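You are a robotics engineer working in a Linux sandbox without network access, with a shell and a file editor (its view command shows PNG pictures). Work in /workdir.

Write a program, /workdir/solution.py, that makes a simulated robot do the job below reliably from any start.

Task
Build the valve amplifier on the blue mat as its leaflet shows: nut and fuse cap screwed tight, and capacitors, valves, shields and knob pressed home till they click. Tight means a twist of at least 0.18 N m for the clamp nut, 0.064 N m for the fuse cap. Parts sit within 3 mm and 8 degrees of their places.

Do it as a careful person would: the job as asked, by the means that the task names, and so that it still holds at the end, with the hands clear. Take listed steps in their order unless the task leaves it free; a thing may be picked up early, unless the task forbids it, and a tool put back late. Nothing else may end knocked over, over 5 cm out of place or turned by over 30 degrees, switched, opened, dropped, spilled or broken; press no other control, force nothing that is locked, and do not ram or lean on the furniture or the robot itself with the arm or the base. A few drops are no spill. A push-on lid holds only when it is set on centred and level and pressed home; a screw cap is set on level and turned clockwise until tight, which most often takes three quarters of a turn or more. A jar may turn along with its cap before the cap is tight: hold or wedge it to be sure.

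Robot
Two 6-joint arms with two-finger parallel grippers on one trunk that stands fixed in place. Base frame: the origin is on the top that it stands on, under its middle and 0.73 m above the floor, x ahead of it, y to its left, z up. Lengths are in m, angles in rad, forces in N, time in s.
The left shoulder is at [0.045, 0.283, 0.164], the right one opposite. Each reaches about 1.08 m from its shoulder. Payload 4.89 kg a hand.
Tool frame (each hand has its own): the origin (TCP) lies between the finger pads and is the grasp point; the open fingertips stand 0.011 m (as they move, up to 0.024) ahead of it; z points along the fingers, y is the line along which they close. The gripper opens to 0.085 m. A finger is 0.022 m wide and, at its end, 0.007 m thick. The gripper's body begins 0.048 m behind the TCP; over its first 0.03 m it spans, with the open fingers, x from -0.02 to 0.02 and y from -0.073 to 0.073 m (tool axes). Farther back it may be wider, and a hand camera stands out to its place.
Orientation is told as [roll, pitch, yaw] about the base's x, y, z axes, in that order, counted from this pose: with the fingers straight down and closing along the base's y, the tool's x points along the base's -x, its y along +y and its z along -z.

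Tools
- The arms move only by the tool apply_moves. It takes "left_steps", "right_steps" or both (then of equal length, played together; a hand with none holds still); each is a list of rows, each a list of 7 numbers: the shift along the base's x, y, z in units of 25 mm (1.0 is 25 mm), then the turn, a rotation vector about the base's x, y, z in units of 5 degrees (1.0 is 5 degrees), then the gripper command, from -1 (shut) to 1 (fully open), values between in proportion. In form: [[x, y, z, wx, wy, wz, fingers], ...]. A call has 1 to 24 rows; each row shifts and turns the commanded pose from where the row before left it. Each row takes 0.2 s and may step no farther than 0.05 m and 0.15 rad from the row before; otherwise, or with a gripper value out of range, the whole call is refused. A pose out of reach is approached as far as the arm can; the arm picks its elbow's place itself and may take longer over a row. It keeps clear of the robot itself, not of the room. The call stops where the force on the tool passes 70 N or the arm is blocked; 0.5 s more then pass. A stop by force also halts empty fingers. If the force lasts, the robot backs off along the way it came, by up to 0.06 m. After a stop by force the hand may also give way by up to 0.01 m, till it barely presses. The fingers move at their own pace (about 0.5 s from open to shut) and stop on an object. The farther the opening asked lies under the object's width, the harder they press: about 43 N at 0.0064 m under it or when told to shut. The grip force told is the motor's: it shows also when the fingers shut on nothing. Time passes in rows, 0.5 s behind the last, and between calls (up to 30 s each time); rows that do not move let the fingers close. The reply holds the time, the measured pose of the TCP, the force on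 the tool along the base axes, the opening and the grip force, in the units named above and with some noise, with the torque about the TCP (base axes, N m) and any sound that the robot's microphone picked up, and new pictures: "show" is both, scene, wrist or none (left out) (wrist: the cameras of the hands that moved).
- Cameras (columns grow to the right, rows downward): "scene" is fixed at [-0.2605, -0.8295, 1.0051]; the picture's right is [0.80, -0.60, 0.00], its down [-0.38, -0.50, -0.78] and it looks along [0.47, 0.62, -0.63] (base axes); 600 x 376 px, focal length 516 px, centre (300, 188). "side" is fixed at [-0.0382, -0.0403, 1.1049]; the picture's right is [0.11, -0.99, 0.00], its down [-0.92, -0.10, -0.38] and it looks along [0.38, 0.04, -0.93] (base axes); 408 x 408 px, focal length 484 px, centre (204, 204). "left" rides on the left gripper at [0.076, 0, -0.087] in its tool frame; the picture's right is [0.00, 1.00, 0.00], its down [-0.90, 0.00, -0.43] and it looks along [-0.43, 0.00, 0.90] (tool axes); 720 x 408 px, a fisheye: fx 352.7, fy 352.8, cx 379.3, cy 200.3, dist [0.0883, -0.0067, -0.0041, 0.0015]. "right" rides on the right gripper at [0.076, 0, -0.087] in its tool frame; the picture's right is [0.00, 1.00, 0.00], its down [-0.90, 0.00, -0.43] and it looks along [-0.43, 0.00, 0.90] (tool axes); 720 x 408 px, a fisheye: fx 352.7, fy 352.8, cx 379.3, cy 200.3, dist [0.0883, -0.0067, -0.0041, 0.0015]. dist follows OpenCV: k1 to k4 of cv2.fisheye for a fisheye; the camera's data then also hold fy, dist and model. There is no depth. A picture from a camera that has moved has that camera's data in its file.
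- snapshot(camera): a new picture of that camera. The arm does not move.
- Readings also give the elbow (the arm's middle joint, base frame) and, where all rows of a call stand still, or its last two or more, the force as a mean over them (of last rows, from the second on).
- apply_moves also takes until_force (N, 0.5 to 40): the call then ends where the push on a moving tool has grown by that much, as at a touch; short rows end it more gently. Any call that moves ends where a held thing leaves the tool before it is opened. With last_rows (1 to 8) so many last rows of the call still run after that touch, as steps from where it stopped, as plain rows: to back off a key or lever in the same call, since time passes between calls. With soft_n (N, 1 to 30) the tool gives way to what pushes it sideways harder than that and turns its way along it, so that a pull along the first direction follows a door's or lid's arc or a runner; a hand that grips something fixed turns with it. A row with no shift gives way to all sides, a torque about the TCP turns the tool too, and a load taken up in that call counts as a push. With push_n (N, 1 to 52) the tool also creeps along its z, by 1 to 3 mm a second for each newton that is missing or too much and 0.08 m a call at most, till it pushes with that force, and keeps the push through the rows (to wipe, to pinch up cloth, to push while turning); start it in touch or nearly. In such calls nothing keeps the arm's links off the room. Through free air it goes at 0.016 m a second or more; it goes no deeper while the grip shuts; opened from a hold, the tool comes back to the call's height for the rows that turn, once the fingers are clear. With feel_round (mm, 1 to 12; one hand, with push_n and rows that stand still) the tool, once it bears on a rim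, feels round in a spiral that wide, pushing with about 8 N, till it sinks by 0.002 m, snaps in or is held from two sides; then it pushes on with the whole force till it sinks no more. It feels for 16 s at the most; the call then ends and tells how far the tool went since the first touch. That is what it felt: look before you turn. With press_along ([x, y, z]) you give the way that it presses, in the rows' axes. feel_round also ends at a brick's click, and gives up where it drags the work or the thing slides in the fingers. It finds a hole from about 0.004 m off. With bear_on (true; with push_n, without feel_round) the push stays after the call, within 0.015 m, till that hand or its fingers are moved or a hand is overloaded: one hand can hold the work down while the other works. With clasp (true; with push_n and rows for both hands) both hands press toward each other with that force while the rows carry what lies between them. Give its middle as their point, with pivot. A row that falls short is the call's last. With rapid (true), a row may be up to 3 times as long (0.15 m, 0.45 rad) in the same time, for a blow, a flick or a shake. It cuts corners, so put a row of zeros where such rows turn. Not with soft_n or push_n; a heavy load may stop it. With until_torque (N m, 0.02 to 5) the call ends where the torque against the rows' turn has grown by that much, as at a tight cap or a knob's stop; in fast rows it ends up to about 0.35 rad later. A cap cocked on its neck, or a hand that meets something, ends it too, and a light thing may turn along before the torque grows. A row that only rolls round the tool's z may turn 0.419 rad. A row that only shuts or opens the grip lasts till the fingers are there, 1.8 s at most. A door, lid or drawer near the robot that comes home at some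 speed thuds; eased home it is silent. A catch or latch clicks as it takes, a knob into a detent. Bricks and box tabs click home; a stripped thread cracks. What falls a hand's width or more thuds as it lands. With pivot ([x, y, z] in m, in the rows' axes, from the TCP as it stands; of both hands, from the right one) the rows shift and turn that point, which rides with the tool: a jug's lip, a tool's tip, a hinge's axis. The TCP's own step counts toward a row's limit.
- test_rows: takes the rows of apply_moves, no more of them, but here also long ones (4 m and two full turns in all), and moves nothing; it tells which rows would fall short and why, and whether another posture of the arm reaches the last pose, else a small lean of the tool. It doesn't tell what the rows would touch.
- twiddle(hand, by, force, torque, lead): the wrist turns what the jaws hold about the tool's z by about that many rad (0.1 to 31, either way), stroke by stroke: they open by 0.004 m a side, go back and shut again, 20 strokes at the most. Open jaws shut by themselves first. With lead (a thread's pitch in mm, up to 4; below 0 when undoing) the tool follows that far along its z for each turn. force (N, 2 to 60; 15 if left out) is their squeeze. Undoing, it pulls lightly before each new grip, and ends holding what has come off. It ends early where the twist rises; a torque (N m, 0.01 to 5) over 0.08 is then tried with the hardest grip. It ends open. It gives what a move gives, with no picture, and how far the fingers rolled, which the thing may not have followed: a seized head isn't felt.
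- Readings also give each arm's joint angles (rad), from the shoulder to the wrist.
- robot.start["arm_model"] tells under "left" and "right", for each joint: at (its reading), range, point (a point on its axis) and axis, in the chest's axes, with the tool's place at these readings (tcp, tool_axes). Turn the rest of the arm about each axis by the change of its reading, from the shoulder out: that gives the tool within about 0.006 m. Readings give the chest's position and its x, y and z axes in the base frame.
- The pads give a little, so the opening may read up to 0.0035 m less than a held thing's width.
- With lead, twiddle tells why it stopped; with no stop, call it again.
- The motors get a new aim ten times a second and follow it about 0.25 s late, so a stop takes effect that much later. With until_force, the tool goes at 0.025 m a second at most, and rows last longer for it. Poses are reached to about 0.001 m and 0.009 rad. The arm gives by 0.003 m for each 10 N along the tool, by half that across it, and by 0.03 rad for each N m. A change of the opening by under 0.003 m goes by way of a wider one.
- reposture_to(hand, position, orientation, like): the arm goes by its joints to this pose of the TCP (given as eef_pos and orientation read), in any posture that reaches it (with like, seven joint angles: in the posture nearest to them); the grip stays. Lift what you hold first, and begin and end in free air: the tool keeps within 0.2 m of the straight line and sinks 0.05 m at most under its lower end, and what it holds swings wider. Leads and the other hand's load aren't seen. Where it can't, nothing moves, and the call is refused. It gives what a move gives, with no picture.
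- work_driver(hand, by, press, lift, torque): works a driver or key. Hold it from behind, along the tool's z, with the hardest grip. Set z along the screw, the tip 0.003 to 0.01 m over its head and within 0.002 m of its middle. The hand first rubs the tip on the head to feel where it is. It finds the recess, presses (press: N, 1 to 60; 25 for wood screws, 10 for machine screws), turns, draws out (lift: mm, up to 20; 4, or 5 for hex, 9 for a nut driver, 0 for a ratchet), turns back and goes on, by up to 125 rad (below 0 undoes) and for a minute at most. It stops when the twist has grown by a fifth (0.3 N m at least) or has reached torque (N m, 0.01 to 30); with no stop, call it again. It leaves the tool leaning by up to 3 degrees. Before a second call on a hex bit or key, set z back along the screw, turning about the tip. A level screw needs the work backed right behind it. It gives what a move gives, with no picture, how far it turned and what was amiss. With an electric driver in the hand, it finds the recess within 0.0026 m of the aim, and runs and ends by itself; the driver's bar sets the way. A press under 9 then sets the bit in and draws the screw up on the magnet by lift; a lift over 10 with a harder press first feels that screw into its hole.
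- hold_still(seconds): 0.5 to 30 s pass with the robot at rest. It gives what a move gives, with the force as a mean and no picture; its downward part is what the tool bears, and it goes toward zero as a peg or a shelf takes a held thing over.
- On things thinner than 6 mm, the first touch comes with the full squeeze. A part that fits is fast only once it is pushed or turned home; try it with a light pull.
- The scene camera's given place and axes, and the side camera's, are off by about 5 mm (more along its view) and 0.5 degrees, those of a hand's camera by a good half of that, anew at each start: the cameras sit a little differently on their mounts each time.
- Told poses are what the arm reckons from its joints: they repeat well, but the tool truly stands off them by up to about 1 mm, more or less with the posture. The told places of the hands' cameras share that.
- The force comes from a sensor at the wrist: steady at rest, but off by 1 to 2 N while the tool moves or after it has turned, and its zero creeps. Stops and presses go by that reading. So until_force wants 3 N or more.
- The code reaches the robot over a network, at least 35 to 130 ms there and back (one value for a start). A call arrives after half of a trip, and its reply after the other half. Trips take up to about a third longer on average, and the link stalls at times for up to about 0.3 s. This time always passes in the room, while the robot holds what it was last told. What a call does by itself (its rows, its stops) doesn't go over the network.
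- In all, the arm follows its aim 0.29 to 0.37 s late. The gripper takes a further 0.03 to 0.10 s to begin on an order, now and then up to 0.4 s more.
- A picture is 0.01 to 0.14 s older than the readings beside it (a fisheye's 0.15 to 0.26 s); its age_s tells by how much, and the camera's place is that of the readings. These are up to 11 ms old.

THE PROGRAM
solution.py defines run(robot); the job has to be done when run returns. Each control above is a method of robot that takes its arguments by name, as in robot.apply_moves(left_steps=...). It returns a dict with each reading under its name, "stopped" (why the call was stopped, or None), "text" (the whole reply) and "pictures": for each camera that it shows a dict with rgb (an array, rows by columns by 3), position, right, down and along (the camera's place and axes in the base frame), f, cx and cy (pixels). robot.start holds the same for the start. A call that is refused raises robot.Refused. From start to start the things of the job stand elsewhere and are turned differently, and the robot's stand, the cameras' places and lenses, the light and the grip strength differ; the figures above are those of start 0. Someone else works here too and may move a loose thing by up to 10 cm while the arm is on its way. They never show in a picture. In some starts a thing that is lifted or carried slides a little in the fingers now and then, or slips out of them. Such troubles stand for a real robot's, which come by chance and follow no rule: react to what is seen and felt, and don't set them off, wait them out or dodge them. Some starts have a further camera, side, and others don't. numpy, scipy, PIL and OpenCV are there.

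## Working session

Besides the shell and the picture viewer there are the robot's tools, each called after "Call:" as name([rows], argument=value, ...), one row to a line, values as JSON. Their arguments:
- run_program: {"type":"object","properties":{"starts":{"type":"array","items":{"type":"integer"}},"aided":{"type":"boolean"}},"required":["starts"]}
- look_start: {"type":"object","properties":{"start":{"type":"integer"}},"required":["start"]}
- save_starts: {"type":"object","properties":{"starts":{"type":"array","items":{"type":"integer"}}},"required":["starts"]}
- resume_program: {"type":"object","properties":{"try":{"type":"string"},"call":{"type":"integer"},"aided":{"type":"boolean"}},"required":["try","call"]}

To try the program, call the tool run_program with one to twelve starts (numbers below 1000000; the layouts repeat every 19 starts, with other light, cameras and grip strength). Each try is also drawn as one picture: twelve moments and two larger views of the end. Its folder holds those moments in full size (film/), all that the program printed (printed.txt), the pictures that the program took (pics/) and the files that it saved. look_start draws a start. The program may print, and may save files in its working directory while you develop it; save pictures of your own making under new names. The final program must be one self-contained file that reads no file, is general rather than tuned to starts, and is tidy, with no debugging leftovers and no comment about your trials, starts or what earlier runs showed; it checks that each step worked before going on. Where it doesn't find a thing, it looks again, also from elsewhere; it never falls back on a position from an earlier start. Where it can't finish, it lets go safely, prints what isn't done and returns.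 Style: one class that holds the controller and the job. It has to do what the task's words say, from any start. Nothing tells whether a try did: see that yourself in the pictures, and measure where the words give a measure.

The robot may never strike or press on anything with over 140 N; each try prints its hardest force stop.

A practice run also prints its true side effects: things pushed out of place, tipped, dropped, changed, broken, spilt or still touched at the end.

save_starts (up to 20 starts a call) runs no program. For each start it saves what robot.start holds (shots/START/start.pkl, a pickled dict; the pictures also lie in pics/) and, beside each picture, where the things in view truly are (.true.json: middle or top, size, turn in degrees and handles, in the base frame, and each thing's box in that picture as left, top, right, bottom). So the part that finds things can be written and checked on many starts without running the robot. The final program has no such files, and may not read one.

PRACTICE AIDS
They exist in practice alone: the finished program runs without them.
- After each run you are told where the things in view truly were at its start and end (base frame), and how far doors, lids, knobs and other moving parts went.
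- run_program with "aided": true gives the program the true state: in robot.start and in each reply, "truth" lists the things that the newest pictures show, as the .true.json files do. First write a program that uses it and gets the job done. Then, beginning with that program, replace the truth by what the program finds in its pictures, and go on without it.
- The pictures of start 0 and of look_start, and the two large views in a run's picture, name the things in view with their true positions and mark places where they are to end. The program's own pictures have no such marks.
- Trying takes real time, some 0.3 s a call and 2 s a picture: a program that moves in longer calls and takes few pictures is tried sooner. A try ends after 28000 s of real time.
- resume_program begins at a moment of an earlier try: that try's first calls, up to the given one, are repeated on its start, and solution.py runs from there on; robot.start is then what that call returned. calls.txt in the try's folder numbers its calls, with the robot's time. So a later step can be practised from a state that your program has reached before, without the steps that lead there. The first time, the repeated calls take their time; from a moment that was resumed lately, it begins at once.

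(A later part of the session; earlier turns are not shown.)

```bash
cd /workdir; cat dev/src/30_class.py
```

```text
class AmplifierBuilder:
    """The controller of both arms, and the job."""

    def __init__(self, robot):
        self.robot = robot
        self.reading = dict(robot.start)
        self.asked = {hand: FULL_OPENING for hand in HANDS}
        self.aimed = {hand: self.pose(hand) for hand in HANDS}
        self.parked = {hand: None for hand in HANDS}
        self.mount = {hand: np.zeros(len(CAMERA_LEEWAY)) for hand in HANDS}
        self.white = {hand: np.zeros(3) for hand in HANDS}
        self.held = {hand: None for hand in HANDS}
        self.heard = ""
        self.pops, self.failures, self.parts = [], [], []
        self.fuse_in_rack = True
        self.mat = self.chassis = self.rack = self.clutter = None
        self.seats = [Record(kind=KINDS[name], fixture=(name, x, y, home), fastening=fastening,
                             rim=(rim - home) * MM, done=False, misfits=0)
                      for name, fixture, fastening, rim, home in STEPS
                      for at, x, y, _ in FIXTURES if at == fixture]

    # ------------------------------------------------------------------ the arms and the room

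    def pose(self, hand):
        return np.array([*self.reading[hand + "_eef_pos"], *self.reading[hand + "_orientation"]])

    def opening(self, hand):
        return self.reading[hand + "_gripper_width"]

    def arm_base(self, hand):
        return np.add(self.robot.start["arm_model"][hand]["point"][0], self.robot.start["chest position"])

    def posture(self, hand, poses):
        """The arm's links as capsules, its wrist's roll, and whether its joints allow each pose."""
        model = self.robot.start["arm_model"][hand]
        upper, fore, shoulder_out, wrist_out, wrist_link, tool_length = 0.425, 0.392, 0.138, 0.127, 0.1, 0.242
        base, axes = self.arm_base(hand), tool_axes(poses)
        along = axes[:, :, 2]
        wrist = poses[:, :3] - tool_length * along
        d = wrist - base
        distance = np.maximum(np.hypot(d[:, 0], d[:, 1]), wrist_out)
        azimuth = np.arctan2(d[:, 1], d[:, 0]) - INWARD[hand] * np.arcsin(wrist_out / distance)
        out, across = heading(azimuth), heading(azimuth + np.pi / 2)
        inward = INWARD[hand] * across
        link = unit(np.cross(along, across))
        end = wrist - wrist_link * link - wrist_out * inward
        reach, rise = ((end - base) * out).sum(1), end[:, 2] - base[2]
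        bend = np.arccos(np.clip((reach ** 2 + rise ** 2 - upper ** 2 - fore ** 2) / (2 * upper * fore), -1, 1))
        lean = np.arctan2(reach, rise) - np.arctan2(fore * np.sin(bend), upper + fore * np.cos(bend))
        roll = np.arctan2(-(axes[:, :, 1] * link).sum(1), -(axes[:, :, 0] * link).sum(1))
        allowed = (distance > wrist_out + 0.04) & (bend > 0.4) & (np.abs((along * across).sum(1)) < 0.93)
        for angle, joint in ((lean, 1), (bend, 3), (roll, 6)):
            allowed &= (angle > model["range"][joint][0] + 0.08) & (angle < model["range"][joint][1] - 0.08)
        elbow = base + upper * (np.sin(lean)[:, None] * out + np.cos(lean)[:, None] * UP)
        hub = np.broadcast_to(base, elbow.shape)
        links = [(hub - 0.16 * UP, hub + 0.02 * UP, 0.07),
                 (hub, hub + 0.158 * inward, 0.063),
                 (hub + shoulder_out * inward, elbow + shoulder_out * inward, 0.053),
                 (elbow + 0.02 * inward, elbow + 0.15 * inward, 0.062),
                 (elbow, end, 0.045),
                 (end - 0.015 * inward, end + wrist_out * inward, 0.043),
                 (wrist - 0.12 * link, wrist, 0.043),
                 (wrist - 0.02 * along, wrist + 0.06 * along, 0.043)]
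        return Record(links=links, azimuth=azimuth, roll=roll, allowed=allowed)

    def room_gap(self, points):
        """Distance from the walls and from the leaflets that lean behind the mats."""
        if self.mat is None:
            return np.ones(points.shape[:-1])
        x, y, z = np.moveaxis((points - self.mat.foot) @ self.mat.axes, -1, 0)
        leaflet = np.maximum((LEAFLET_FOOT + LEAFLET_SLOPE * z - x) / np.hypot(1, LEAFLET_SLOPE), z - LEAFLET_TOP)
        return np.minimum.reduce([LEFT_WALL - y, FAR_WALL - x, leaflet])

    def body_clearance(self, hand, poses, spheres, idle_pose=None):
        """For each pose, the least gap of arm and hand from the room and from the robot itself."""
        poses = np.atleast_2d(poses)
        posture = self.posture(hand, poses)
        points = [placed(poses, spheres)]
        radii = [spheres[:, 3]]
        for a, b, radius in posture.links[:1:-1]:
            count = int(np.linalg.norm(b[0] - a[0]) / 0.05) + 2
            points.append(np.linspace(a, b, count, axis=1))
            radii.append(np.full(count, radius))
        near_hand, near_wrist = (sum(len(r) for r in radii[:count]) for count in (3, 4))
        points, radii = np.concatenate(points, 1), np.concatenate(radii)
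        idle_pose = self.pose(OTHER[hand]) if idle_pose is None else idle_pose
        gaps = [self.room_gap(points), mast_gap(points)]
        gaps += [capsule_gap(points, *link) - SELF_MARGIN for link in self.posture(OTHER[hand], idle_pose[None]).links]
        gaps.append(capsule_gap(points, idle_pose[:3] - 0.04 * tool_axes(idle_pose)[:, 2],
                                idle_pose[:3] - 0.11 * tool_axes(idle_pose)[:, 2], 0.1))
        gap = np.minimum.reduce(gaps)
        for (a, b, radius), count in zip(posture.links, [near_wrist] * 3 + [near_hand] * 2):
            own = capsule_gap(points[:, :count], a[:, None], b[:, None], radius + SELF_MARGIN)
            gap[:, :count] = np.minimum(gap[:, :count], own)
        gap[:, len(spheres):] = np.minimum(gap[:, len(spheres):], points[:, len(spheres):, 2] - LOOSE_TOP)
        return np.where(posture.allowed, (gap - radii).min(1), -1.0)

    def known(self):
        """The loose parts, and all that is on the chassis."""
        return self.parts + [mounted(self.chassis, fixture) for fixture in self.chassis.fixtures]

    def things_gap(self, points, but=None):
        """Distance from the mast, the rack, the chassis with all that is on it, and every loose part but one."""
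        gap = np.minimum(mast_gap(points), 0.1)
        if self.chassis is None:
            return gap
        for box in (slab(self.rack, RACK_HALF, RACK_TOP), slab(self.chassis, CHASSIS_HALF, PLATE_TOP)):
            gap = np.minimum(gap, box_gap(points, *box))
        low, high = points.reshape(-1, 3).min(0, initial=9) - 0.1, points.reshape(-1, 3).max(0, initial=-9) + 0.1
        for part in self.known():
            if part is not but and (low < middle_of(part)).all() and (middle_of(part) < high).all():
                gap = np.minimum(gap, part_gap(points, part))
        return gap

    def hand_clearance(self, poses, spheres, but=None, floor=-1.0):
        """For each pose, the least gap of the hand from the things on the bench and from a floor."""
        poses = np.atleast_2d(poses)
        points = placed(poses, spheres)
        return (np.minimum(self.things_gap(points, but), points[..., 2] - floor) - spheres[:, 3]).min(1)

    def loaded_spheres(self, hand):
        """The hand as it is now, with what it holds."""
        spheres = hand_spheres(self.opening(hand))
        more = part_spheres(self.held[hand]) if self.held[hand] else hand_spheres(self.asked[hand])
        return np.concatenate([spheres, more])

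    # ------------------------------------------------------------------ moving

    def note(self, reply):
        """Keeps a reply's readings and sounds; tells why the call stopped or fell short, if it did."""
        self.reading.update(reply)
        sounds = str(reply.get("heard") or "")
        self.heard += sounds
        if "pop" in sounds:
            self.pops.append(min((self.pose(hand)[:3] for hand in HANDS), key=lambda place: place[2]))
        return reply["stopped"] or next((reply[key] for key in reply if "out of reach" in key), None)

    def rows(self, hand, poses):
        """The rows that lead through these poses, the first of which is where the hand stands."""
        turns = Rotation.from_euler("xyz", poses[:, 3:])
        grip = np.full(len(poses) - 1, np.clip(2 * self.asked[hand] / FULL_OPENING - 1, -1, 1))
        return np.column_stack([np.diff(poses[:, :3], axis=0) / 0.025,
                                (turns[1:] * turns[:-1].inv()).as_rotvec(degrees=True) / 5, grip]).tolist()

    def follow(self, hand, poses, **options):
        """Moves through these poses, and keeps track of the pose that the arm aims at."""
        rows = self.rows(hand, poses)
        self.parked[hand] = None
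        for first in range(0, len(rows), 24):
            stopped = self.note(self.robot.apply_moves(**{hand + "_steps": rows[first:first + 24]}, **options))
            if stopped or "push_n" in options:
                self.aimed[hand] = self.pose(hand)
                return stopped
        self.aimed[hand] = self.pose(hand) + np.clip(wrap(poses[-1] - self.pose(hand)), -LANDING_ERROR, LANDING_ERROR)
        return None

    def glide(self, hand, goal, step=0.03, **options):
        """Moves in a straight line; tells why it was stopped, if it was."""
        start = self.aimed[hand]
        goal = np.append(goal[:5], start[5] + wrap(goal[5] - start[5]))
        return None if np.abs(goal - start).max() < 1e-5 else self.follow(hand, between(start, goal, step), **options)

    def stay(self, hand, rows=1, **options):
        return self.follow(hand, np.tile(self.aimed[hand], (rows + 1, 1)), **options)

    def set_opening(self, hand, opening):
        self.asked[hand] = opening
        self.stay(hand)

    def route(self, hand, goal):
        """A clear way to a pose, above all loose things; None if there is none."""
        start, spheres = self.aimed[hand], self.loaded_spheres(hand)
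        ends = self.posture(hand, np.array([start, goal]))
        turn = np.diff(ends.azimuth + ends.roll)[0]
        end = np.append(goal[:5], start[5] + turn + wrap(goal[5] - start[5] - turn))
        hubs = [None] + [(x, -INWARD[hand] * y) for x, y in ((0.33, 0.1), (0.3, -0.05), (0.42, 0.27), (0.4, -0.2))]
        for hub, height in itertools.product(hubs, (None, 0.0, 0.16, 0.22, 0.3, 0.4, max(start[2], end[2]))):
            stops = [start, end]
            if height is not None:
                level = max(height, min(start[2], end[2]))
                stops[1:1] = [shifted(pose, (level - pose[2]) * UP) for pose in stops]
            if hub is not None:
                half = len(stops) // 2
                via = np.append(hub, (stops[half - 1][2:] + stops[half][2:]) / 2)
                stops.insert(half, turned(via, self.posture(hand, via[None]).azimuth[0] - ends.azimuth.mean()))
            legs = [between(a, b)[1:] for a, b in zip(stops, stops[1:]) if np.abs(b - a).max() > 1e-6]
            poses = np.concatenate([[start]] + (legs or [[end]]))
            posture = self.posture(hand, poses)
            if not posture.allowed[1:].all() or np.abs(np.diff(posture.roll)).max() > 1:
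                continue
            fine = np.concatenate([poses[:1], (poses[1:] + poses[:-1]) / 2, poses[1:]])
            gaps = (self.body_clearance(hand, fine, spheres), self.hand_clearance(fine, spheres, floor=LOOSE_TOP))
            if all(gap.min() > min(0.02, gap[0] - 0.002, max(gap[-1] - 0.002, 0.003)) for gap in gaps):
                return poses
        return None

    def travel(self, hand, goal):
        """Goes to a pose by a clear way; tells whether it got there."""
        poses = self.route(hand, goal)
        if poses is None or self.follow(hand, poses):
            return False
        return np.linalg.norm(self.pose(hand)[:3] - goal[:3]) < 0.01

    def park_pose(self, hand, swing):
        """High over the bench, the upper arm upright and swung inward by this angle."""
        azimuth = INWARD[hand] * swing
        across = azimuth + INWARD[hand] * np.pi / 2
        place = self.arm_base(hand) + 0.38 * heading(azimuth) + 0.127 * heading(across) + 0.48 * UP
        return np.array([*place, 0.0, 0.0, across])

    def park(self, hand, swing=0.0):
        if self.parked[hand] != swing and self.travel(hand, self.park_pose(hand, swing)):
            self.parked[hand] = swing
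        return self.parked[hand] == swing

    def make_room(self, hand, swing=0.0):
        """Parks the other arm, so that this one can work; draws this one back first if it is in the way."""
        if self.park(OTHER[hand], swing):
            return True
        drawn_back = np.array([0.3, -INWARD[hand] * 0.15, 0.2, *self.aimed[hand][3:5], 0.0])
        return self.travel(hand, drawn_back) and self.park(OTHER[hand], swing)

    # ------------------------------------------------------------------ looking

    def snap(self, hand):
        """A new picture of a hand's camera, once the arm is at rest."""
        self.note(self.robot.hold_still(seconds=0.7))
        picture = self.robot.snapshot(camera=hand)["pictures"][hand]
        view = Record(hand=hand, pose=self.pose(hand), opening=self.opening(hand), rgb=picture["rgb"],
                      idle_pose=self.pose(OTHER[hand]),
                      load=[carried(hold, self.pose(holder)) for holder, hold in self.held.items() if hold],
                      told_place=np.array(picture["position"]),
                      told_axes=np.column_stack([picture["right"], picture["down"], picture["along"]]),
                      told_focal=np.array([picture["f"], picture["fy"]]), told_dist=np.array(picture["dist"]),
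                      told_centre=np.array([picture["cx"], picture["cy"]]))
        self.prepare(view)
        return view

    def prepare(self, view):
        view.sway, view.white = np.zeros(6), self.white[view.hand]
        self.aim(view)
        develop(view)
        self.shade([view])

    def aim(self, view):
        """Corrects a view's camera by what is known of how it sits on its mount."""
        mount = self.mount[view.hand]
        view.place = view.told_place + view.told_axes @ (mount[:3] + view.sway[:3])
        view.axes = view.told_axes @ Rotation.from_rotvec(mount[3:6] + view.sway[3:]).as_matrix()
        view.centre = view.told_centre + mount[6:8]
        view.focal = view.told_focal * (1 + mount[8])
        view.dist = view.told_dist + [mount[9], 0, 0, 0]

    def shade(self, views, parts=()):
        """Works out how far each view's camera sees before the robot, the chassis or one of these parts is in the way."""
        for view in views:
            rows, columns = view.rgb.shape[:2]
            ways = rays(view, np.stack(np.meshgrid(np.arange(0, columns + 1, 4), np.arange(0, rows + 1, 4)), -1))
            place, axes, half, tip = view.pose[:3], tool_axes(view.pose), view.opening / 2, fingertip(view.opening)
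            boxes = [MAST_PLATE]
            for side in (-1, 1):
                boxes += [(place + axes @ [0, side * (half + 0.006), tip - 0.02], axes, [0.011, 0.006, 0.02]),
                          (place + axes @ [0, side * (half + 0.018), tip - 0.07], axes, [0.02, 0.02, 0.035])]
            if self.chassis is not None:
                boxes += [slab(self.chassis, CHASSIS_HALF - 0.002, PLATE_TOP - 0.002),
                          slab(self.rack, RACK_HALF - 0.002, RACK_TOP - 0.002)]
            capsules = [MAST_POLE]
            for hand, pose in ((view.hand, view.pose), (OTHER[view.hand], view.idle_pose)):
                capsules += [(a[0], b[0], radius) for a, b, radius in self.posture(hand, pose[None]).links[:3]]
            cylinders = [(a - radius * unit(b - a), unit(b - a), radius, np.linalg.norm(b - a) + 1.7 * radius)
                         for a, b, radius in capsules]
            cylinders += [MAST_FOOT] + [cylinder_of(part) for part in [*parts, *view.load]]
            ranges = [box_range(view.place, ways, *box) for box in boxes]
            ranges += [cylinder_range(view.place, ways, *cylinder) for cylinder in cylinders]
            view.depth = cv2.erode(np.minimum.reduce(ranges).astype(np.float32), np.ones((2, 2)))

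    def look_at(self, hand, target, yaw, distance, leeway=0.8):
        """A list with one picture of a place from about this direction; empty if the hand cannot get there."""
        options = itertools.product(np.linspace(-leeway, leeway, 9), (0.0, -0.25, -0.5, 0.2), (1.0, 1.2, 1.45))
        options = sorted(options, key=lambda o: abs(o[0]) + 1.5 * abs(o[1]) + 3 * o[2])
        poses = np.array([pose_with(CAMERA_PLACE + distance * farther * CAMERA_ALONG, target, yaw + turn, pitch)
                          for turn, pitch, farther in options])
        if not self.held[hand]:
            self.asked[hand] = FULL_OPENING
        spheres = self.loaded_spheres(hand)
        clear = self.body_clearance(hand, poses, spheres) > 0.02
        clear &= self.hand_clearance(poses, spheres, floor=LOOSE_TOP - 0.01) > 0.012
        for pose in poses[clear][:4]:
            if self.travel(hand, pose):
                return [self.snap(hand)]
        return []
```

```bash
cd /workdir; cat dev/src/40_find.py
```

```text
    def fit(self, views, things, leeways, reaches=(4, 3, 2, 1.2, 1.2), calibrate=()):
        """Moves things until their outlines lie on the pictures' edges, and gives the moved copies.

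        A thing's leeway is the likely error of its place and turn, as six numbers or as a matrix
        whose columns are the ways it may move. Reaches are in mm, one for each round.
        The cameras of the hands in calibrate are adjusted along with the things: how each sits
        on its mount, and how far the arm swayed from its told pose in each view.
        """
        bases = [np.diag(leeway) if np.ndim(leeway) == 1 else leeway for leeway in leeways]
        first, size = 6 * len(things), len(CAMERA_LEEWAY)
        mounts = {hand: first + size * k + np.arange(size) for k, hand in enumerate(calibrate)}
        sways = first + size * len(calibrate) + np.arange(6 * len(views) * bool(calibrate)).reshape(-1, 6)
        gone = np.concatenate([np.zeros(first)] + [self.mount[hand] / CAMERA_LEEWAY for hand in calibrate]
                              + [view.sway / SWAY_LEEWAY for view in views[:len(sways)]])
        for reach in reaches:
            matches = []
            for (n, view), (k, thing) in itertools.product(enumerate(views), enumerate(things)):
                match = edge_offsets(view, thing, reach * MM)
                rows = np.zeros((len(match.points), len(gone)))
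                turning = np.cross(match.points - thing.foot, match.slopes)
                rows[:, 6 * k:6 * k + 6] = np.hstack([match.slopes, turning]) @ bases[k]
                if view.hand in calibrate:
                    slopes = camera_slopes(view, match)
                    rows[:, mounts[view.hand]] = slopes * CAMERA_LEEWAY
                    rows[:, sways[n]] = slopes[:, :6] * SWAY_LEEWAY
                matches.append((rows, match.offsets, match.worth, match.span))
            rows, offsets, worth, span = (np.concatenate(column) for column in zip(*matches))
            step = np.zeros(len(gone))
            for tolerance in (0.6, 0.4, 0.3, 0.3):
                weighted = rows.T * worth / (1 + ((offsets - rows @ step) / (tolerance * span)) ** 2) ** 2
                step = np.linalg.solve(weighted @ rows + np.eye(len(gone)), weighted @ offsets - gone)
            gone += step
            changes = [basis @ part for basis, part in zip(bases, step[:first].reshape(-1, 6))]
            things = [moved(thing, change[:3], Rotation.from_rotvec(change[3:]).as_matrix())
                      for thing, change in zip(things, changes)]
            for hand in calibrate:
                self.mount[hand] = gone[mounts[hand]] * CAMERA_LEEWAY
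            for view, columns in zip(views, sways):
                view.sway = gone[columns] * SWAY_LEEWAY
            for view in views:
                self.aim(view)
        return things

    def paint_map(self, views, points, paint):
        """How much each point looks like this paint, over the views that show it."""
        total, count = np.zeros(points.shape[:-1]), np.full(points.shape[:-1], 0.2)
        for view in views:
            pixels, shown = in_sight(view, points)
            total += shown * likeness(view, pixels, PAINTS[paint])
            count += shown
        return total / count

    def match_flat(self, views, height, paint, pattern, yaws):
        """Where a level pattern of one paint lies best: its middle and its axes."""
        cell = 0.004
        places = level_grid((-0.3, -0.7), (0.9, 0.8), cell, height)
        found = self.paint_map(views, places, paint).astype(np.float32)
        offsets = level_grid((-0.32, -0.32), (0.321, 0.321), cell, 0.0)
        best = None
        for yaw in yaws:
            x, y, _ = np.moveaxis(np.abs(offsets @ yawed(yaw)), -1, 0)
            merit = cv2.filter2D(found, -1, pattern(x, y).astype(np.float32), borderType=cv2.BORDER_CONSTANT)
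            if best is None or merit.max() > best[0]:
                best = merit.max(), places.reshape(-1, 3)[merit.argmax()] * [1, 1, 0], yawed(yaw)
        return best[1:]

    def balance_white(self, views):
        """Takes the bare bench beside the mat as each camera's measure of colour and lightness."""
        places = level_grid((0.0, -0.3), (0.5, 0.5), 0.01, 0.0)
        if self.mat is not None:
            x, y, _ = np.moveaxis((places - self.mat.foot) @ self.mat.axes, -1, 0)
            places = places[(x < -MAT_HALF[0]) | (y > MAT_HALF[1])]
        for hand in {view.hand for view in views}:
            tints = []
            for view in views:
                if view.hand == hand:
                    pixels, shown = in_sight(view, places)
                    tints.append(sample(view.tint, pixels)[shown])
            tints = np.concatenate(tints)
            warmth = tints[:, 0]
            self.white[hand][:] = np.median(tints[np.abs(warmth - np.percentile(warmth, 75)) < 0.1], axis=0)

    def find_mat(self, views):
        def pattern(x, y):
            beyond = np.maximum(x - MAT_HALF[0], y - MAT_HALF[1])
            return np.clip(-beyond / 0.002, -1, 1) * (np.abs(beyond) < 0.03)

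        foot, axes = self.match_flat(views, MAT_TOP, "mat", pattern, np.radians(np.arange(-20, 21, 2)))
        mat = Record(foot=foot, axes=axes, edges=[rectangle_outline(-MAT_HALF, MAT_HALF, MAT_TOP, 0.012)], fixtures=[])
        mat, = self.fit(views, [mat], [FLAT_LEEWAY], (8, 5, 3))
        self.mat = mat if outline_score(views, mat) > LIKELY else None
        return self.mat is not None

    def find_chassis(self, views):
        """Finds the chassis by its wooden cheeks, and tells its front from its back by its fixtures."""
        def pattern(x, y):
            beyond = np.maximum(np.abs(x - 0.135) - 0.006, y - CHASSIS_HALF[1])
            return np.clip(0.5 - beyond / 0.004, 0, 1) - 0.25 * (beyond < 0.02)

        foot, axes = self.match_flat(views, MAT_TOP + CHEEK_TOP, "wood", pattern, np.radians(np.arange(0, 180, 2)))
        cheek = np.array([PLATE_HALF[0], -CHASSIS_HALF[1]])
        points, tangents = rectangle_outline(-PLATE_HALF, PLATE_HALF, PLATE_TOP)
        lengthwise = tangents[:, 1] == 0
        edges = [rectangle_outline(cheek, CHASSIS_HALF, CHEEK_TOP), rectangle_outline(-CHASSIS_HALF, -cheek, CHEEK_TOP),
                 (points[lengthwise], tangents[lengthwise])]
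        fixtures = FIXTURES + [seat.fixture for seat in self.seats if seat.done]
        return self.either_way(views, Record(foot=foot + MAT_TOP * UP, axes=axes, edges=edges, fixtures=fixtures))

    def find_rack(self, views):
        def pattern(x, y):
            beyond = np.maximum(x - RACK_HALF[0], y - RACK_HALF[1])
            return np.clip(-beyond / 0.002, -1, 1) * (beyond < 0.02)

        foot, axes = self.match_flat(views, MAT_TOP + RACK_TOP, "white", pattern, np.radians(np.arange(0, 180, 2)))
        edges = [rectangle_outline(-RACK_HALF, RACK_HALF, RACK_TOP)]
        edges += [circle_outline([x * MM, 0, RACK_TOP], radius * MM) for x, radius in RACK_HOLES]
        return self.either_way(views, Record(foot=foot + MAT_TOP * UP, axes=axes, edges=edges, fixtures=[]))

    def either_way(self, views, flat):
        """Fits a flat thing as it is and turned end for end, and gives the better."""
        guesses = self.fit(views, [flat, moved(flat, 0.0, yawed(np.pi))], [FLAT_LEEWAY] * 2, (8, 6, 4, 2))
        return max(guesses, key=lambda guess: outline_score(views, guess))

    def on_ground(self, places):
        """These places, set down on what lies there: the bench, a mat, the rack or the chassis."""
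        places = np.array(places, float)
        x, y, _ = np.moveaxis((places - self.mat.foot) @ self.mat.axes, -1, 0)
        height = MAT_TOP * ((np.abs(x) < MAT_HALF[0]) & (y < MAT_HALF[1]))
        for thing, half, top in ((self.rack, RACK_HALF, RACK_TOP), (self.chassis, CHASSIS_HALF, PLATE_TOP)):
            over = (np.abs((places - thing.foot) @ thing.axes)[..., :2] < half).all(-1)
            height = np.where(over, thing.foot[2] + top, height)
        places[..., 2] = height
        return places

    def busyness(self, views, places):
        """How much it looks as though some small thing stood at each of these places."""
        points = places + 0.008 * UP
        total, weight = np.zeros(points.shape[:-1]), np.full(points.shape[:-1], 2.5)
        for view in views:
            pixels, shown = in_sight(view, points)
            share = shown / np.linalg.norm(points - view.place, axis=-1) ** 3
            total += share * sample(view.busy, pixels)
            weight += share
        return total / weight

    def settle(self, views, part, reaches=(4, 3, 2, 1.2)):
        """A copy of a resting part, fitted to the pictures, with its score.

        It is taken to stand or lie level, unless it fits clearly better when it may lean.
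        """
        def fitted(guess, sink, tip):
            guess, = self.fit(views, [guess], [np.array([0.005, 0.005, sink, tip, tip, 0.2])], reaches)
            if guess.kind.name in EITHER_WAY_UP and guess.axis[2] < -0.2:
                guess = upended(guess)
            guess.score = score_of(views, guess)
            return guess

        level = fitted(part, 0.0003, 0.001)
        if len(views) < 2 or level.score < LIKELY / 2:
            return level
        free = fitted(level, 0.002, 0.15)
        return free if free.score > level.score + 0.04 else level

    def search(self, views, kind, places, tilts, count):
        """The likeliest poses of a part that rests over one of these places with one of these tilts."""
        feet = resting_foot(kind, places[:, None], leaning(tilts)).reshape(-1, 3)
        axes = np.tile(leaning(tilts), (len(places), 1))
        for stride, keep in ((7, 200 * count), (1, 100 * count)):
            merit = [resemblance(views, kind, feet[k:k + 2000], axes[k:k + 2000], "broad", stride)
                     for k in range(0, len(feet) + 1, 2000)]
            best = np.argsort(-np.concatenate(merit))[:keep]
            feet, axes = feet[best], axes[best]
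        found = []
        while len(feet) and len(found) < count:
            found.append(self.settle(views, Record(kind=kind, foot=feet[0], axis=axes[0])))
            apart = (np.linalg.norm(feet - feet[0], axis=1) > 0.01) | (axes @ axes[0] < 0.8)
            feet, axes = feet[apart], axes[apart]
        return found

    def is_vacant(self, part):
        """Whether nothing that is known takes up a part's room."""
        inside = box_gap(part_spheres(part)[:, :3], *slab(self.chassis, CHASSIS_HALF, PLATE_TOP)).min() < -0.006
        return not inside and not any(overlap(part, other) for other in self.known())

    def wanted(self, kind):
        """How many parts of this kind should be lying about."""
        return (sum(seat.kind is kind and not seat.done for seat in self.seats)
                - sum(hold is not None and hold.kind is kind for hold in self.held.values()))

    def missing(self, kind):
        return self.wanted(kind) - sum(part.kind is kind for part in self.parts)

    def admit(self, guesses, least):
        """Takes those guesses for parts that score well enough, as long as such parts are missing."""
        for part in sorted(guesses, key=lambda guess: -guess.score):
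            if part.score > least and self.missing(part.kind) > 0 and self.is_vacant(part):
                self.parts.append(part)

    def forget(self, part):
        self.parts = [other for other in self.parts if other is not part]

    def busy_places(self, views, middle, half, cell, least):
        """Places around a middle where there seems to be something that is not known yet."""
        places = self.on_ground(level_grid(middle[:2] - half, middle[:2] + half, cell, 0.0)).reshape(-1, 3)
        places = places[(self.room_gap(places) > -0.01) & (self.busyness(views, places) > least)]
        return places[self.things_gap(places + 0.008 * UP) > 0.004]

    def racked_fuse(self):
        foot = self.rack.foot + self.rack.axes @ [RACK_HOLES[0][0] * MM, 0.0, RACK_FLOOR]
        return Record(kind=KINDS["fuse"], foot=foot, axis=UP, score=SURE, racked=True)

    def lacking(self):
        return [kind for kind in KINDS.values() if self.missing(kind) > 0]

    def take_stock(self, views):
        """Finds the loose parts anew: those that stand, and those that still are as they were."""
        earlier = [part for part in self.parts if not hasattr(part, "racked")]
        self.parts = [self.racked_fuse()] if self.fuse_in_rack else []
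        places = self.busy_places(views, self.mat.foot, BENCH_HALF, 0.003, 0.16)
        self.admit([part for kind in self.lacking() for part in self.search(views, kind, places, [0], 6)], SURE)
        for part in earlier:
            part.score = score_of(views, part)
        self.admit(earlier, FAINT)
        self.shade(views, self.known())
        self.note_clutter(views)

    def note_clutter(self, views):
        places = self.busy_places(views, self.mat.foot, BENCH_HALF, 0.004, 0.3) + 0.012 * UP
        self.clutter = KDTree(np.vstack([places[self.things_gap(places) > 0.011], -UP]))

    def guess_at(self, views, kind):
        """Where a part may be that was not seen standing, the likeliest first; the next kit's mat is less likely."""
        places = self.busy_places(views, self.mat.foot, BENCH_HALF, 0.004, 0.17)
        beyond = -(places - self.mat.foot) @ self.mat.axes[:, 1] - MAT_HALF[1]
        guesses = [(guess.score - doubt, guess)
                   for zone, doubt in ((beyond < 0.015, 0.0), ((beyond >= 0.015) & (beyond < 0.15), 0.1))
                   for guess in self.search(views, kind, places[zone], TILTS, 20) if self.is_vacant(guess)]
        return [guess for _, guess in sorted(guesses, key=lambda pair: -pair[0])]

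    def examine(self, guess):
        """Looks closely at a guessed part from two sides, and gives it as it fits best there."""
        yaw = np.arctan2(guess.axis[1], guess.axis[0]) + np.pi / 2
        views = []
        for hand in sorted(HANDS, key=lambda hand: INWARD[hand] * guess.foot[1]):
            if len(views) < 2 and self.make_room(hand):
                for turn in (0, np.pi):
                    views += self.look_at(hand, middle_of(guess), yaw + turn, 0.18, leeway=1.2)
        return self.refit(views, guess)

    def hunt(self, views, kind):
        """Looks closely at the places where a missing part may be, until it is found."""
        guesses, seen = self.guess_at(views, kind), []
        while guesses and len(seen) < 8 and self.missing(kind) > 0:
            seen.append(self.examine(guesses[0]))
            self.admit(seen, SURE)
            guesses = [guess for guess in guesses if np.linalg.norm(middle_of(guess) - middle_of(guesses[0])) > 0.018]
        self.admit(seen, LIKELY)
        self.note_clutter(views)

    def survey(self, turn=0.0, calibrate=()):
        """Looks over the whole bench with both hands; tells whether the chassis was found."""
        views = []
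        for hand, sights in SURVEY.items():
            self.make_room(hand)
            for x, y, yaw in sights:
                views += self.look_at(hand, self.mat.foot + self.mat.axes @ [x, y, 0.0], yaw + turn, 0.34)
        self.balance_white(views)
        self.chassis = None
        self.shade(views)
        self.rack, self.chassis = self.find_rack(views), self.find_chassis(views)
        for hand in calibrate:
            self.make_room(hand)
            for yaw in np.array([1.6, 0.0, -1.6]) + 1.6 * (hand == "right"):
                views += self.look_at(hand, self.chassis.foot + PLATE_TOP * UP, yaw + turn, 0.21)
        self.shade(views)
        corners = self.chassis.foot + (np.array([[1, 1], [1, -1], [-1, 1], [-1, -1]]) * CHASSIS_HALF) @ self.chassis.axes.T[:2]
        level = np.abs((corners - self.mat.foot) @ self.mat.axes)[:, :2] < MAT_HALF + 0.02
        self.chassis, self.mat, self.rack = self.fit(
            views, [self.chassis, self.mat, self.rack], [FLAT_LEEWAY if level.all() else TIPPED_LEEWAY] + [FLAT_LEEWAY] * 2,
            (7, 5, 4, 3, 2, 1.5, 1.2), calibrate)
        if outline_score(views, self.chassis) < LIKELY:
            return False
        self.take_stock(views)
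        for kind in self.lacking():
            self.hunt(views, kind)
        return True

    def find_bench(self):
        """Finds the blue mat, then everything on and around it, and calibrates the hands' cameras."""
        views = []
        for hand in HANDS:
            self.glide(hand, shifted(self.aimed[hand], [-0.02, 0.0, 0.08]))
        for swing in (0.0, 0.3, -0.2):
            views += [self.snap(hand) for hand in HANDS if self.park(hand, swing)]
            self.balance_white(views)
            if self.find_mat(views):
                return any(self.survey(turn, HANDS) for turn in (0.0, 0.6))
        return False

    def refit(self, views, part):
        """The pose in which a part fits close pictures best, near the one that it was thought to have."""
        self.shade(views, [other for other in self.known() if not overlap(part, other)])
        middle = middle_of(part)
        places = self.on_ground(level_grid(middle - 0.018, middle + 0.019, 0.003, 0.0)).reshape(-1, 3)
        guesses = [self.settle(views, part), *filter(self.is_vacant, self.search(views, part.kind, places, TILTS, 4))]
        best = max(guesses, key=lambda guess: guess.score + 0.04 * (guess.axis @ part.axis))
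        if part.kind.height < 0.03:
            best = max(best, self.settle(views, upended(best)), key=lambda guess: evidence(views, guess))
        return best

    def locate(self, views, part):
        """Fits a part to close pictures, and notes what has newly turned up around it; None if it is gone."""
        self.forget(part)
        part = self.refit(views, part)
        if part.score < FAINT + 0.05:
            return None
        part = self.settle(views[-1:], part, (2, 1.2))
        self.parts.append(part)
        self.shade(views, self.known())
        places = self.busy_places(views[-1:], middle_of(part), 0.08, 0.003, 0.16)
        for kind in KINDS.values():
            if self.wanted(kind) > 0 and kind.name != "fuse":
                for other in self.search(views, kind, places, [0], 2):
                    if other.score > SURE + 0.08 and self.is_vacant(other):
                        self.parts.append(other)
        return part

    def check_chassis(self, view):
        """Fits the chassis to a close picture; tells whether it is still about where it was."""
        chassis, = self.fit([view], [self.chassis], [NEAR_LEEWAY])
        if outline_score([view], chassis) < LIKELY:
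            return False
        self.chassis = chassis
        return True
```

```bash
cd /workdir; cat dev/src/50_handle.py dev/src/60_job.py
```

```text
    # ------------------------------------------------------------------ taking and setting down

    def plan(self, hand, hold, target, margin, but=None, rise=0.0, worst=9.0):
        """The least risky way for a hand to have a part at a target's pose, with the fingers this much wider.

        It comes from a hover pose above all loose things, by way of a standoff back along the tool.
        Gives None if no way is less risky than the worst.
        """
        across = all_round(target.axis, 36)
        poses = pose_holding(hold, target, across[np.abs(across[:, 2]) < 0.55])
        opening = min(width_of(hold) + margin, FULL_OPENING)
        spheres, load = hand_spheres(opening), part_spheres(hold)
        over_ground = lowest(poses, hand_spheres(width_of(hold))) - part_spheres(target)[:, 2].min()
        poses = poses[(tool_axes(poses)[:, 2, 2] < -0.3) & (over_ground > 0.0005) & self.posture(hand, poses).allowed
                      & ((self.room_gap(placed(poses, spheres)) - spheres[:, 3]).min(1) > 0.006)
                      & (self.hand_clearance(poses, spheres, but) > max(0.0012, 0.004 / worst))]
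        if not len(poses):
            return None
        back = max(fingertip(opening) - load[:, 2].min() + 0.04, rise)
        standoffs = poses - np.pad(back * tool_axes(poses)[:, :, 2], ((0, 0), (0, 3)))
        hovers = standoffs.copy()
        hovers[:, 2] += np.maximum(LOOSE_TOP + 0.015 - lowest(standoffs, np.concatenate([spheres, load])), 0)
        ways = np.concatenate([np.linspace(poses, standoffs, 6), np.linspace(hovers, standoffs, 3, False)])
        room = self.hand_clearance(ways.reshape(-1, 6), spheres, but).reshape(len(ways), -1).min(0)
        clutter = (self.clutter.query(placed(poses, spheres), distance_upper_bound=0.06)[0] - spheres[:, 3]).min(1)
        risks = (np.where(room > 0.0012, 0.004 / np.clip(room, 0.001, 0.016), 99)
                 + 0.6 * np.clip(1 - clutter / 0.015, 0, 1) + 0.02 * self.posture(hand, poses).roll ** 2
                 + 1.5 * np.abs(tool_axes(poses)[:, 2, 1]))
        for failed in self.failures:
            unlike = (wrap(poses - failed.pose) / [0.03, 0.03, 0.03, 0.4, 0.4, 0.6]) ** 2
            risks += (1.0 if failed.hand == hand else 0.3) * np.exp(-unlike.sum(1))
        best = None
        for k, swing in sorted(itertools.product(range(len(poses)), SWINGS), key=lambda o: risks[o[0]] + 0.2 * o[1]):
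            if risks[k] + 0.2 * swing + 0.11 > worst:
                break
            gap = self.body_clearance(hand, ways[::2, k], spheres, self.park_pose(OTHER[hand], swing)).min()
            risk = risks[k] + 0.2 * swing + (0.008 / np.clip(gap, 0.001, 0.025)) ** 2
            if gap > 0.006 and risk < worst:
                worst = risk
                best = Record(hand=hand, hold=hold, pose=poses[k], standoff=standoffs[k], hover=hovers[k],
                              across=tool_axes(poses[k]) @ cross_axis(hold), opening=opening, swing=swing, risk=risk)
        return best

    def stack_top(self, seat):
        """How far the things on a seat's axis reach above the foot of its part."""
        stack = [mounted(self.chassis, other) for other in self.chassis.fixtures if other[1:3] == seat.fixture[1:3]]
        return max(other.foot[2] + other.kind.height for other in stack) - mounted(self.chassis, seat.fixture).foot[2]

    def plan_fitting(self, hand, hold, seat):
        return self.plan(hand, hold, mounted(self.chassis, seat.fixture), 0.01, rise=self.stack_top(seat) + 0.03)

    def plan_grasp(self, part, seat=None, worst=12.0):
        """The best hand, hold and way to take a part; None if there is none.

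        The plan is direct if the part can go from that hold straight to the seat.
        """
        straight, options, onward = side_hold(part.kind), [], []
        for hand in HANDS:
            fitting = seat and self.plan_fitting(hand, straight, seat)
            if fitting:
                onward.append(fitting.risk)
                options += [(fitting.risk, straight, hand)] if part.axis[2] > np.cos(0.045) else []
        detour = 0.8 + min(onward, default=0.0)
        options += [(detour + cost, hold, hand) for cost, hold in detour_holds(part) for hand in HANDS]
        best, least = None, worst + detour
        for (cost, hold, hand), (margin, tightness) in itertools.product(options, ((0.014, 0.0), (0.006, 0.5))):
            cost += tightness + 0.1 * (self.parked[hand] is not None)
            plan = self.plan(hand, hold, part, margin, part, worst=least - cost) if cost + 0.35 < least else None
            if plan:
                best, least = plan, plan.risk + cost
                best.direct, best.trouble = hold is straight, least - detour
        return best

    def approach(self, plan):
        """Brings a hand to a plan's standoff; tells whether it got there."""
        if self.make_room(plan.hand, plan.swing) and self.travel(plan.hand, plan.hover):
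            if not self.glide(plan.hand, plan.standoff, 0.005, until_force=5):
                return True
            self.glide(plan.hand, plan.hover)
        self.failures.append(plan)
        return False

    def withdraw(self, plan):
        """Draws a hand back along the tool, and lifts it above the loose things."""
        self.glide(plan.hand, shifted(self.aimed[plan.hand], (plan.standoff - plan.pose)[:3]), 0.012)
        self.glide(plan.hand, shifted(self.aimed[plan.hand], (plan.hover - plan.standoff)[:3]))

    def still_holds(self, hand):
        """Whether the fingers are as far apart as the held part is wide; forgets a part that is gone."""
        if self.held[hand] and self.opening(hand) < min(self.held[hand].kind.radius, 0.005):
            self.held[hand] = None
        return self.held[hand] is not None

    def pick_up(self, part, plan):
        """Looks closely at a part and lifts it; tells whether it did."""
        if not self.make_room(plan.hand, plan.swing):
            return False
        hand, roll = plan.hand, self.posture(plan.hand, plan.pose[None]).roll[0]
        views = self.look_at(hand, middle_of(part), plan.pose[5] + np.copysign(1.6, roll), 0.2)
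        self.asked[hand] = plan.opening
        if not self.approach(plan):
            return False
        seen = self.locate(views + [self.snap(hand)], part)
        pose = None if seen is None else pose_holding(plan.hold, seen, plan.across)
        if (seen is None or seen.axis @ part.axis < (0.999 if plan.direct else 0.98)
                or self.hand_clearance(np.linspace(pose, shifted(pose, (plan.standoff - plan.pose)[:3]), 6),
                                       hand_spheres(plan.opening), seen).min() < 0.0005):
            self.glide(hand, plan.hover)
            return False
        self.glide(hand, shifted(pose, (plan.standoff - plan.pose)[:3] + 0.025 * tool_axes(pose)[:, 2]), 0.012)
        if not self.glide(hand, pose, 0.004, until_force=4) or np.linalg.norm((self.pose(hand) - pose)[:3]) < 0.002:
            self.set_opening(hand, 0.0)
            self.fuse_in_rack &= not hasattr(part, "racked")
            self.forget(seen)
            if abs(self.opening(hand) - width_of(plan.hold)) < 0.0035:
                self.held[hand] = gripped(seen, self.pose(hand))
            else:
                self.set_opening(hand, max(plan.opening, self.opening(hand) + 0.006))
        self.withdraw(plan)
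        if not self.still_holds(hand):
            self.failures.append(plan)
        return self.still_holds(hand)

    def free_places(self, near, radius):
        """Level, empty places in easy reach, the best first."""
        places = self.on_ground(level_grid((0.17, -0.27), (0.5, 0.4), 0.02, 0.0)).reshape(-1, 3)
        ring = self.on_ground(places[:, None] + (radius + 0.01) * heading(np.arange(8) * np.pi / 4))
        room = np.minimum.reduce([self.things_gap(places + 0.01 * UP), self.room_gap(places),
                                  self.clutter.query(places)[0] + 0.015]
                                 + [np.linalg.norm((places - self.arm_base(hand))[:, :2], axis=1) - 0.2 for hand in HANDS])
        merit = 6 * np.minimum(room - radius, 0.06) - np.linalg.norm(places - near, axis=1)
        usable = (np.ptp(ring[..., 2], axis=1) == 0) & (room > radius + 0.02)
        usable &= ((ring - self.mat.foot) @ self.mat.axes)[..., 1].min(1) > -MAT_HALF[1]
        return places[usable][np.argsort(-merit[usable])]

    def plan_rest(self, hand):
        """A way to stand the held part up on a free place, or else to lay it where it can be taken better."""
        hold = self.held[hand]
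        for axes, radius in ((leaning([0]), hold.kind.radius), (leaning([90], 8), hold.kind.height / 2 + 0.01),
                             (leaning([180]), hold.kind.radius)):
            places = self.free_places(self.pose(hand)[:3], radius)
            for worst, place, axis in itertools.product((0.9, 2.5), places[:90:3], axes):
                target = Record(kind=hold.kind, foot=resting_foot(hold.kind, place, axis), axis=axis)
                plan = self.plan(hand, hold, target, 0.014, worst=worst)
                if plan and (abs(axis[2]) > 0.5 or self.plan_grasp(target, worst=1.2 + worst)):
                    return plan, target
        return None, None

    def set_down(self, hand):
        """Sets the held part down on a free place; gives the part as it rests there, or None."""
        for _ in range(4):
            plan, part = self.plan_rest(hand) if self.still_holds(hand) else (None, None)
            if plan is None or not self.approach(plan):
                continue
            if not self.glide(hand, shifted(plan.pose, 0.008 * UP), 0.004, until_force=4):
                self.glide(hand, shifted(plan.pose, -0.008 * UP), 0.001, until_force=3)
            if self.still_holds(hand) and np.linalg.norm((self.pose(hand) - plan.pose)[:3]) < 0.012:
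                self.parts.append(part)
                self.let_go(plan)
                return part
            self.failures += [plan] * 3
            self.withdraw(plan)
        return None

    def let_go(self, plan):
        self.held[plan.hand] = None
        self.set_opening(plan.hand, plan.opening)
        self.withdraw(plan)

    def move_aside(self, part):
        """Moves a part to a free place; tells whether it did."""
        plan = self.plan_grasp(part)
        return plan is not None and self.pick_up(part, plan) and self.set_down(plan.hand) is not None

    def clear_around(self, part):
        """Moves the nearest of a part's neighbours that can be moved; tells whether it did."""
        gaps = [(part_gap(part_spheres(other)[:, :3], part).min(), other) for other in self.parts
                if other is not part and other.kind.name != "fuse"]
        return any(gap < 0.06 and self.move_aside(other) for gap, other in sorted(gaps, key=lambda pair: pair[0]))

    def fetch(self, part, seat):
        """Takes a part, by way of the bench until it can go to its seat; gives the hand that has it, or None."""
        for _ in range(5):
            plan = self.plan_grasp(part, seat)
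            if plan is None and self.clear_around(part):
                continue
            if plan is None or not self.pick_up(part, plan):
                break
            if plan.direct:
                return plan.hand
            part = self.set_down(plan.hand)
            if part is None:
                break
        return None

    # ------------------------------------------------------------------ fitting

    def to_go(self, hand, target):
        """How far the held part's foot is above its place."""
        return (carried(self.held[hand], self.pose(hand)).foot - target.foot) @ target.axis

    def feel_in(self, hand, target, push):
        """Feels round for the hole and presses the part in; tells whether it sank, and eases off if not."""
        sank = self.stay(hand, 2, push_n=push, feel_round=3, press_along=(-target.axis).tolist())
        if not sank:
            self.glide(hand, shifted(self.aimed[hand], push * ARM_GIVE * target.axis))
        return sank

    def rest(self, hand, seat, target):
        """Lowers a part onto its place; tells whether it is down."""
        for _ in range(2):
            self.glide(hand, shifted(self.aimed[hand], -(self.to_go(hand, target) + 0.008) * target.axis), 0.0012,
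                       until_force=3)
            if self.to_go(hand, target) < 0.003:
                break
            self.feel_in(hand, target, 7)
        return -0.005 < self.to_go(hand, target) < 0.007

    def click(self, hand, seat, target):
        """Presses a part home; tells whether it clicked."""
        self.feel_in(hand, target, 14)
        if "snap" not in self.heard and self.to_go(hand, target) < seat.rim - 0.002:
            self.glide(hand, shifted(self.aimed[hand], -0.009 * target.axis), 0.0006, until_force=19)
        return self.heard.rfind("snap") > self.heard.rfind("pop")

    def free_roll(self, hand, pose):
        """How far the open hand can roll from a pose, anticlockwise and clockwise."""
        spheres, roll, limits = hand_spheres(self.asked[hand]), self.posture(hand, pose[None]).roll[0], []
        for way in (1, -1):
            angles = way * np.arange(0, max(STROKE_ROLL - way * roll, 0.01), 0.1)
            poses = rolled(pose, angles)
            clear = (self.body_clearance(hand, poses, spheres) > 0.006) & (self.hand_clearance(poses, spheres) > 0.001)
            limits.append(angles[np.cumprod(clear[1:]).sum()])
        return limits

    def screw(self, hand, seat, target):
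        """Sets a part on its thread and screws it down; tells whether it is tight."""
        if not self.feel_in(hand, target, 6) or self.to_go(hand, target) > seat.rim - 0.0012:
            return False
        home = carried(self.held[hand], self.pose(hand)).foot - self.to_go(hand, target) * target.axis
        self.held[hand] = side_hold(seat.kind)
        square = pose_holding(self.held[hand], Record(foot=home, axis=target.axis), tool_axes(self.pose(hand))[:, 1])
        for to_go in (THREADS[seat.kind.name].length, 0.0):
            self.set_opening(hand, 2 * seat.kind.radius + 0.01)
            if self.run_down(hand, square, to_go, THREADS[seat.kind.name].twist):
                return True
            self.set_opening(hand, 0.0)
            if not self.glide(hand, shifted(self.aimed[hand], 0.012 * target.axis), 0.001, until_force=4):
                return False
        self.set_opening(hand, 2 * seat.kind.radius + 0.01)
        self.held[hand] = None
        return False

    def run_down(self, hand, square, to_go, twist):
        """Turns a part down its thread, stroke by stroke, to the pose square; tells whether it came tight."""
        up = -tool_axes(square)[:, 2]
        back, forth = self.free_roll(hand, shifted(square, 0.002 * up))
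        stops = 0
        while to_go > -0.003 and back - forth > 0.15:
            self.wind_back(hand, shifted(square, max(to_go, 0.0) * up), back)
            stopped = self.note(self.robot.twiddle(hand=hand, by=back - forth, torque=twist, lead=THREAD_PITCH / MM))
            self.aimed[hand] = self.pose(hand)
            to_go -= max(self.reading["fingers rolled"], 0.1) / (2 * np.pi) * THREAD_PITCH
            stops = stops + 1 if "twist" in str(stopped) else 0
            if stops > 1 and self.reading["fingers rolled"] < 0.5 and to_go < 0.0025:
                return True
            if stops > 4:
                break
        return False

    def wind_back(self, hand, pose, angle):
        """Rolls the open hand to where it stands this far anticlockwise of a pose."""
        now = np.diff(self.posture(hand, np.array([pose, self.aimed[hand]])).roll)[0]
        poses = rolled(pose, np.linspace(now, angle, int(abs(angle - now) / 0.14) + 2))
        self.follow(hand, np.vstack([self.aimed[hand], poses]))

    def mark(self, seat, done):
        seat.done = done
        self.chassis.fixtures = FIXTURES + [other.fixture for other in self.seats if other.done]

    def install(self, hand, seat):
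        """Fits the held part to a seat and lets go; where that fails, lifts it off again."""
        plan = self.plan_fitting(hand, self.held[hand], seat)
        if plan is None or not self.approach(plan) or not self.still_holds(hand):
            return
        view = self.snap(hand)
        if not self.check_chassis(view):
            self.survey()
            return
        target = mounted(self.chassis, seat.fixture)
        pose = pose_holding(self.held[hand], target, plan.across)
        self.heard = ""
        self.glide(hand, shifted(pose, (self.stack_top(seat) + 0.012) * target.axis), 0.01)
        self.glide(hand, shifted(pose, (seat.rim + 0.003) * target.axis), 0.002, until_force=3)
        fitted = self.still_holds(hand) and getattr(self, seat.fastening)(hand, seat, target)
        if fitted and self.still_holds(hand):
            self.let_go(plan)
            self.mark(seat, True)
        else:
            seat.misfits += 1
            self.withdraw(plan)

    def press_on(self, seat):
        """Presses on a fitted part with the fingertips; notes it as not done if it isn't there."""
        part, opening = mounted(self.chassis, seat.fixture), 0.023 * (seat.kind.name == "shield")
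        hold = Record(kind=seat.kind, foot=(fingertip(opening) + seat.kind.height + 0.006) * UP, axis=-UP)
        plans = list(filter(None, (self.plan(hand, hold, part, opening - width_of(hold), rise=0.03) for hand in HANDS)))
        for plan in sorted(plans, key=lambda plan: plan.risk + 0.3 * (self.parked[plan.hand] is not None)):
            self.asked[plan.hand] = opening
            if self.approach(plan):
                self.glide(plan.hand, plan.pose, 0.004, until_force=4)
                felt = self.glide(plan.hand, shifted(plan.pose, -0.016 * part.axis), 0.0008, until_force=12)
                self.mark(seat, bool(felt))
                self.withdraw(plan)
                self.set_opening(plan.hand, FULL_OPENING)
                return

    def mend_pops(self):
        """Where a part was heard to come loose, presses on the parts around until one clicks."""
        for _ in range(3):
            if not self.pops:
                return
            place, self.heard = self.pops.pop(), ""
            near = [(np.linalg.norm((mounted(self.chassis, seat.fixture).foot - place)[:2]), seat)
                    for seat in self.seats if seat.done and seat.fastening == "click"]
            for distance, seat in sorted(near, key=lambda pair: pair[0]):
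                if distance < 0.1 and "snap" not in self.heard:
                    self.press_on(seat)

    # ------------------------------------------------------------------ the job

    def next_seat(self, kind):
        return min((seat for seat in self.seats if seat.kind is kind and not seat.done), key=lambda seat: seat.misfits)

    def work_on(self, kind, attempt):
        """One attempt to fit a part of this kind."""
        if self.missing(kind) > 0 or attempt % 3 == 2:
            self.survey(0.6 * ((attempt + 1) % 3 - 1))
        parts = [part for part in self.parts if part.kind is kind]
        hand = self.fetch(parts[attempt % len(parts)], self.next_seat(kind)) if parts else None
        if hand is None:
            return
        for _ in range(3):
            if self.still_holds(hand):
                self.install(hand, self.next_seat(kind))
        self.set_down(hand)
        if not self.still_holds(hand):
            self.mend_pops()

    def hemmed_in(self, part):
        """Whether a part will be much harder to take at its own step than it is while the chassis is bare."""
        if box_gap(middle_of(part), *slab(self.chassis, CHASSIS_HALF, PLATE_TOP)) > 0.07 or part.kind.name == "fuse":
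            return False
        earlier = list(itertools.takewhile(lambda seat: seat.kind is not part.kind, self.seats))
        later = copy.copy(self)
        later.chassis = Record(**dict(vars(self.chassis), fixtures=FIXTURES + [seat.fixture for seat in earlier]))
        later.parts = [other for other in self.parts if all(other.kind is not seat.kind for seat in earlier)]
        now, then = self.plan_grasp(part), later.plan_grasp(part)
        return then is None or (now is not None and now.trouble + 0.5 < then.trouble)

    def clear_chassis(self):
        """Moves those parts away from the chassis that the work on it would hem in."""
        for part in 2 * list(self.parts):
            if any(part is other for other in self.parts) and self.hemmed_in(part):
                self.move_aside(part)

    def build(self):
        """Works through the leaflet, always at the first step that is not done."""
        self.clear_chassis()
        attempts = dict.fromkeys(KINDS, 0)
        while not all(seat.done for seat in self.seats) and not any(self.held.values()):
            kind = next(seat.kind for seat in self.seats if not seat.done)
            if attempts[kind.name] > 6:
                return
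            wanted = self.wanted(kind)
            self.work_on(kind, attempts[kind.name])
            attempts[kind.name] += self.wanted(kind) >= wanted

    def run(self):
        if self.find_bench():
            self.build()
        for hand in HANDS:
            self.make_room(hand)
        undone = [seat.kind.name for seat in self.seats if not seat.done]
        print("Not fitted: " + ", ".join(undone) if undone else "The amplifier is built.")


def run(robot):
    AmplifierBuilder(robot).run()
```

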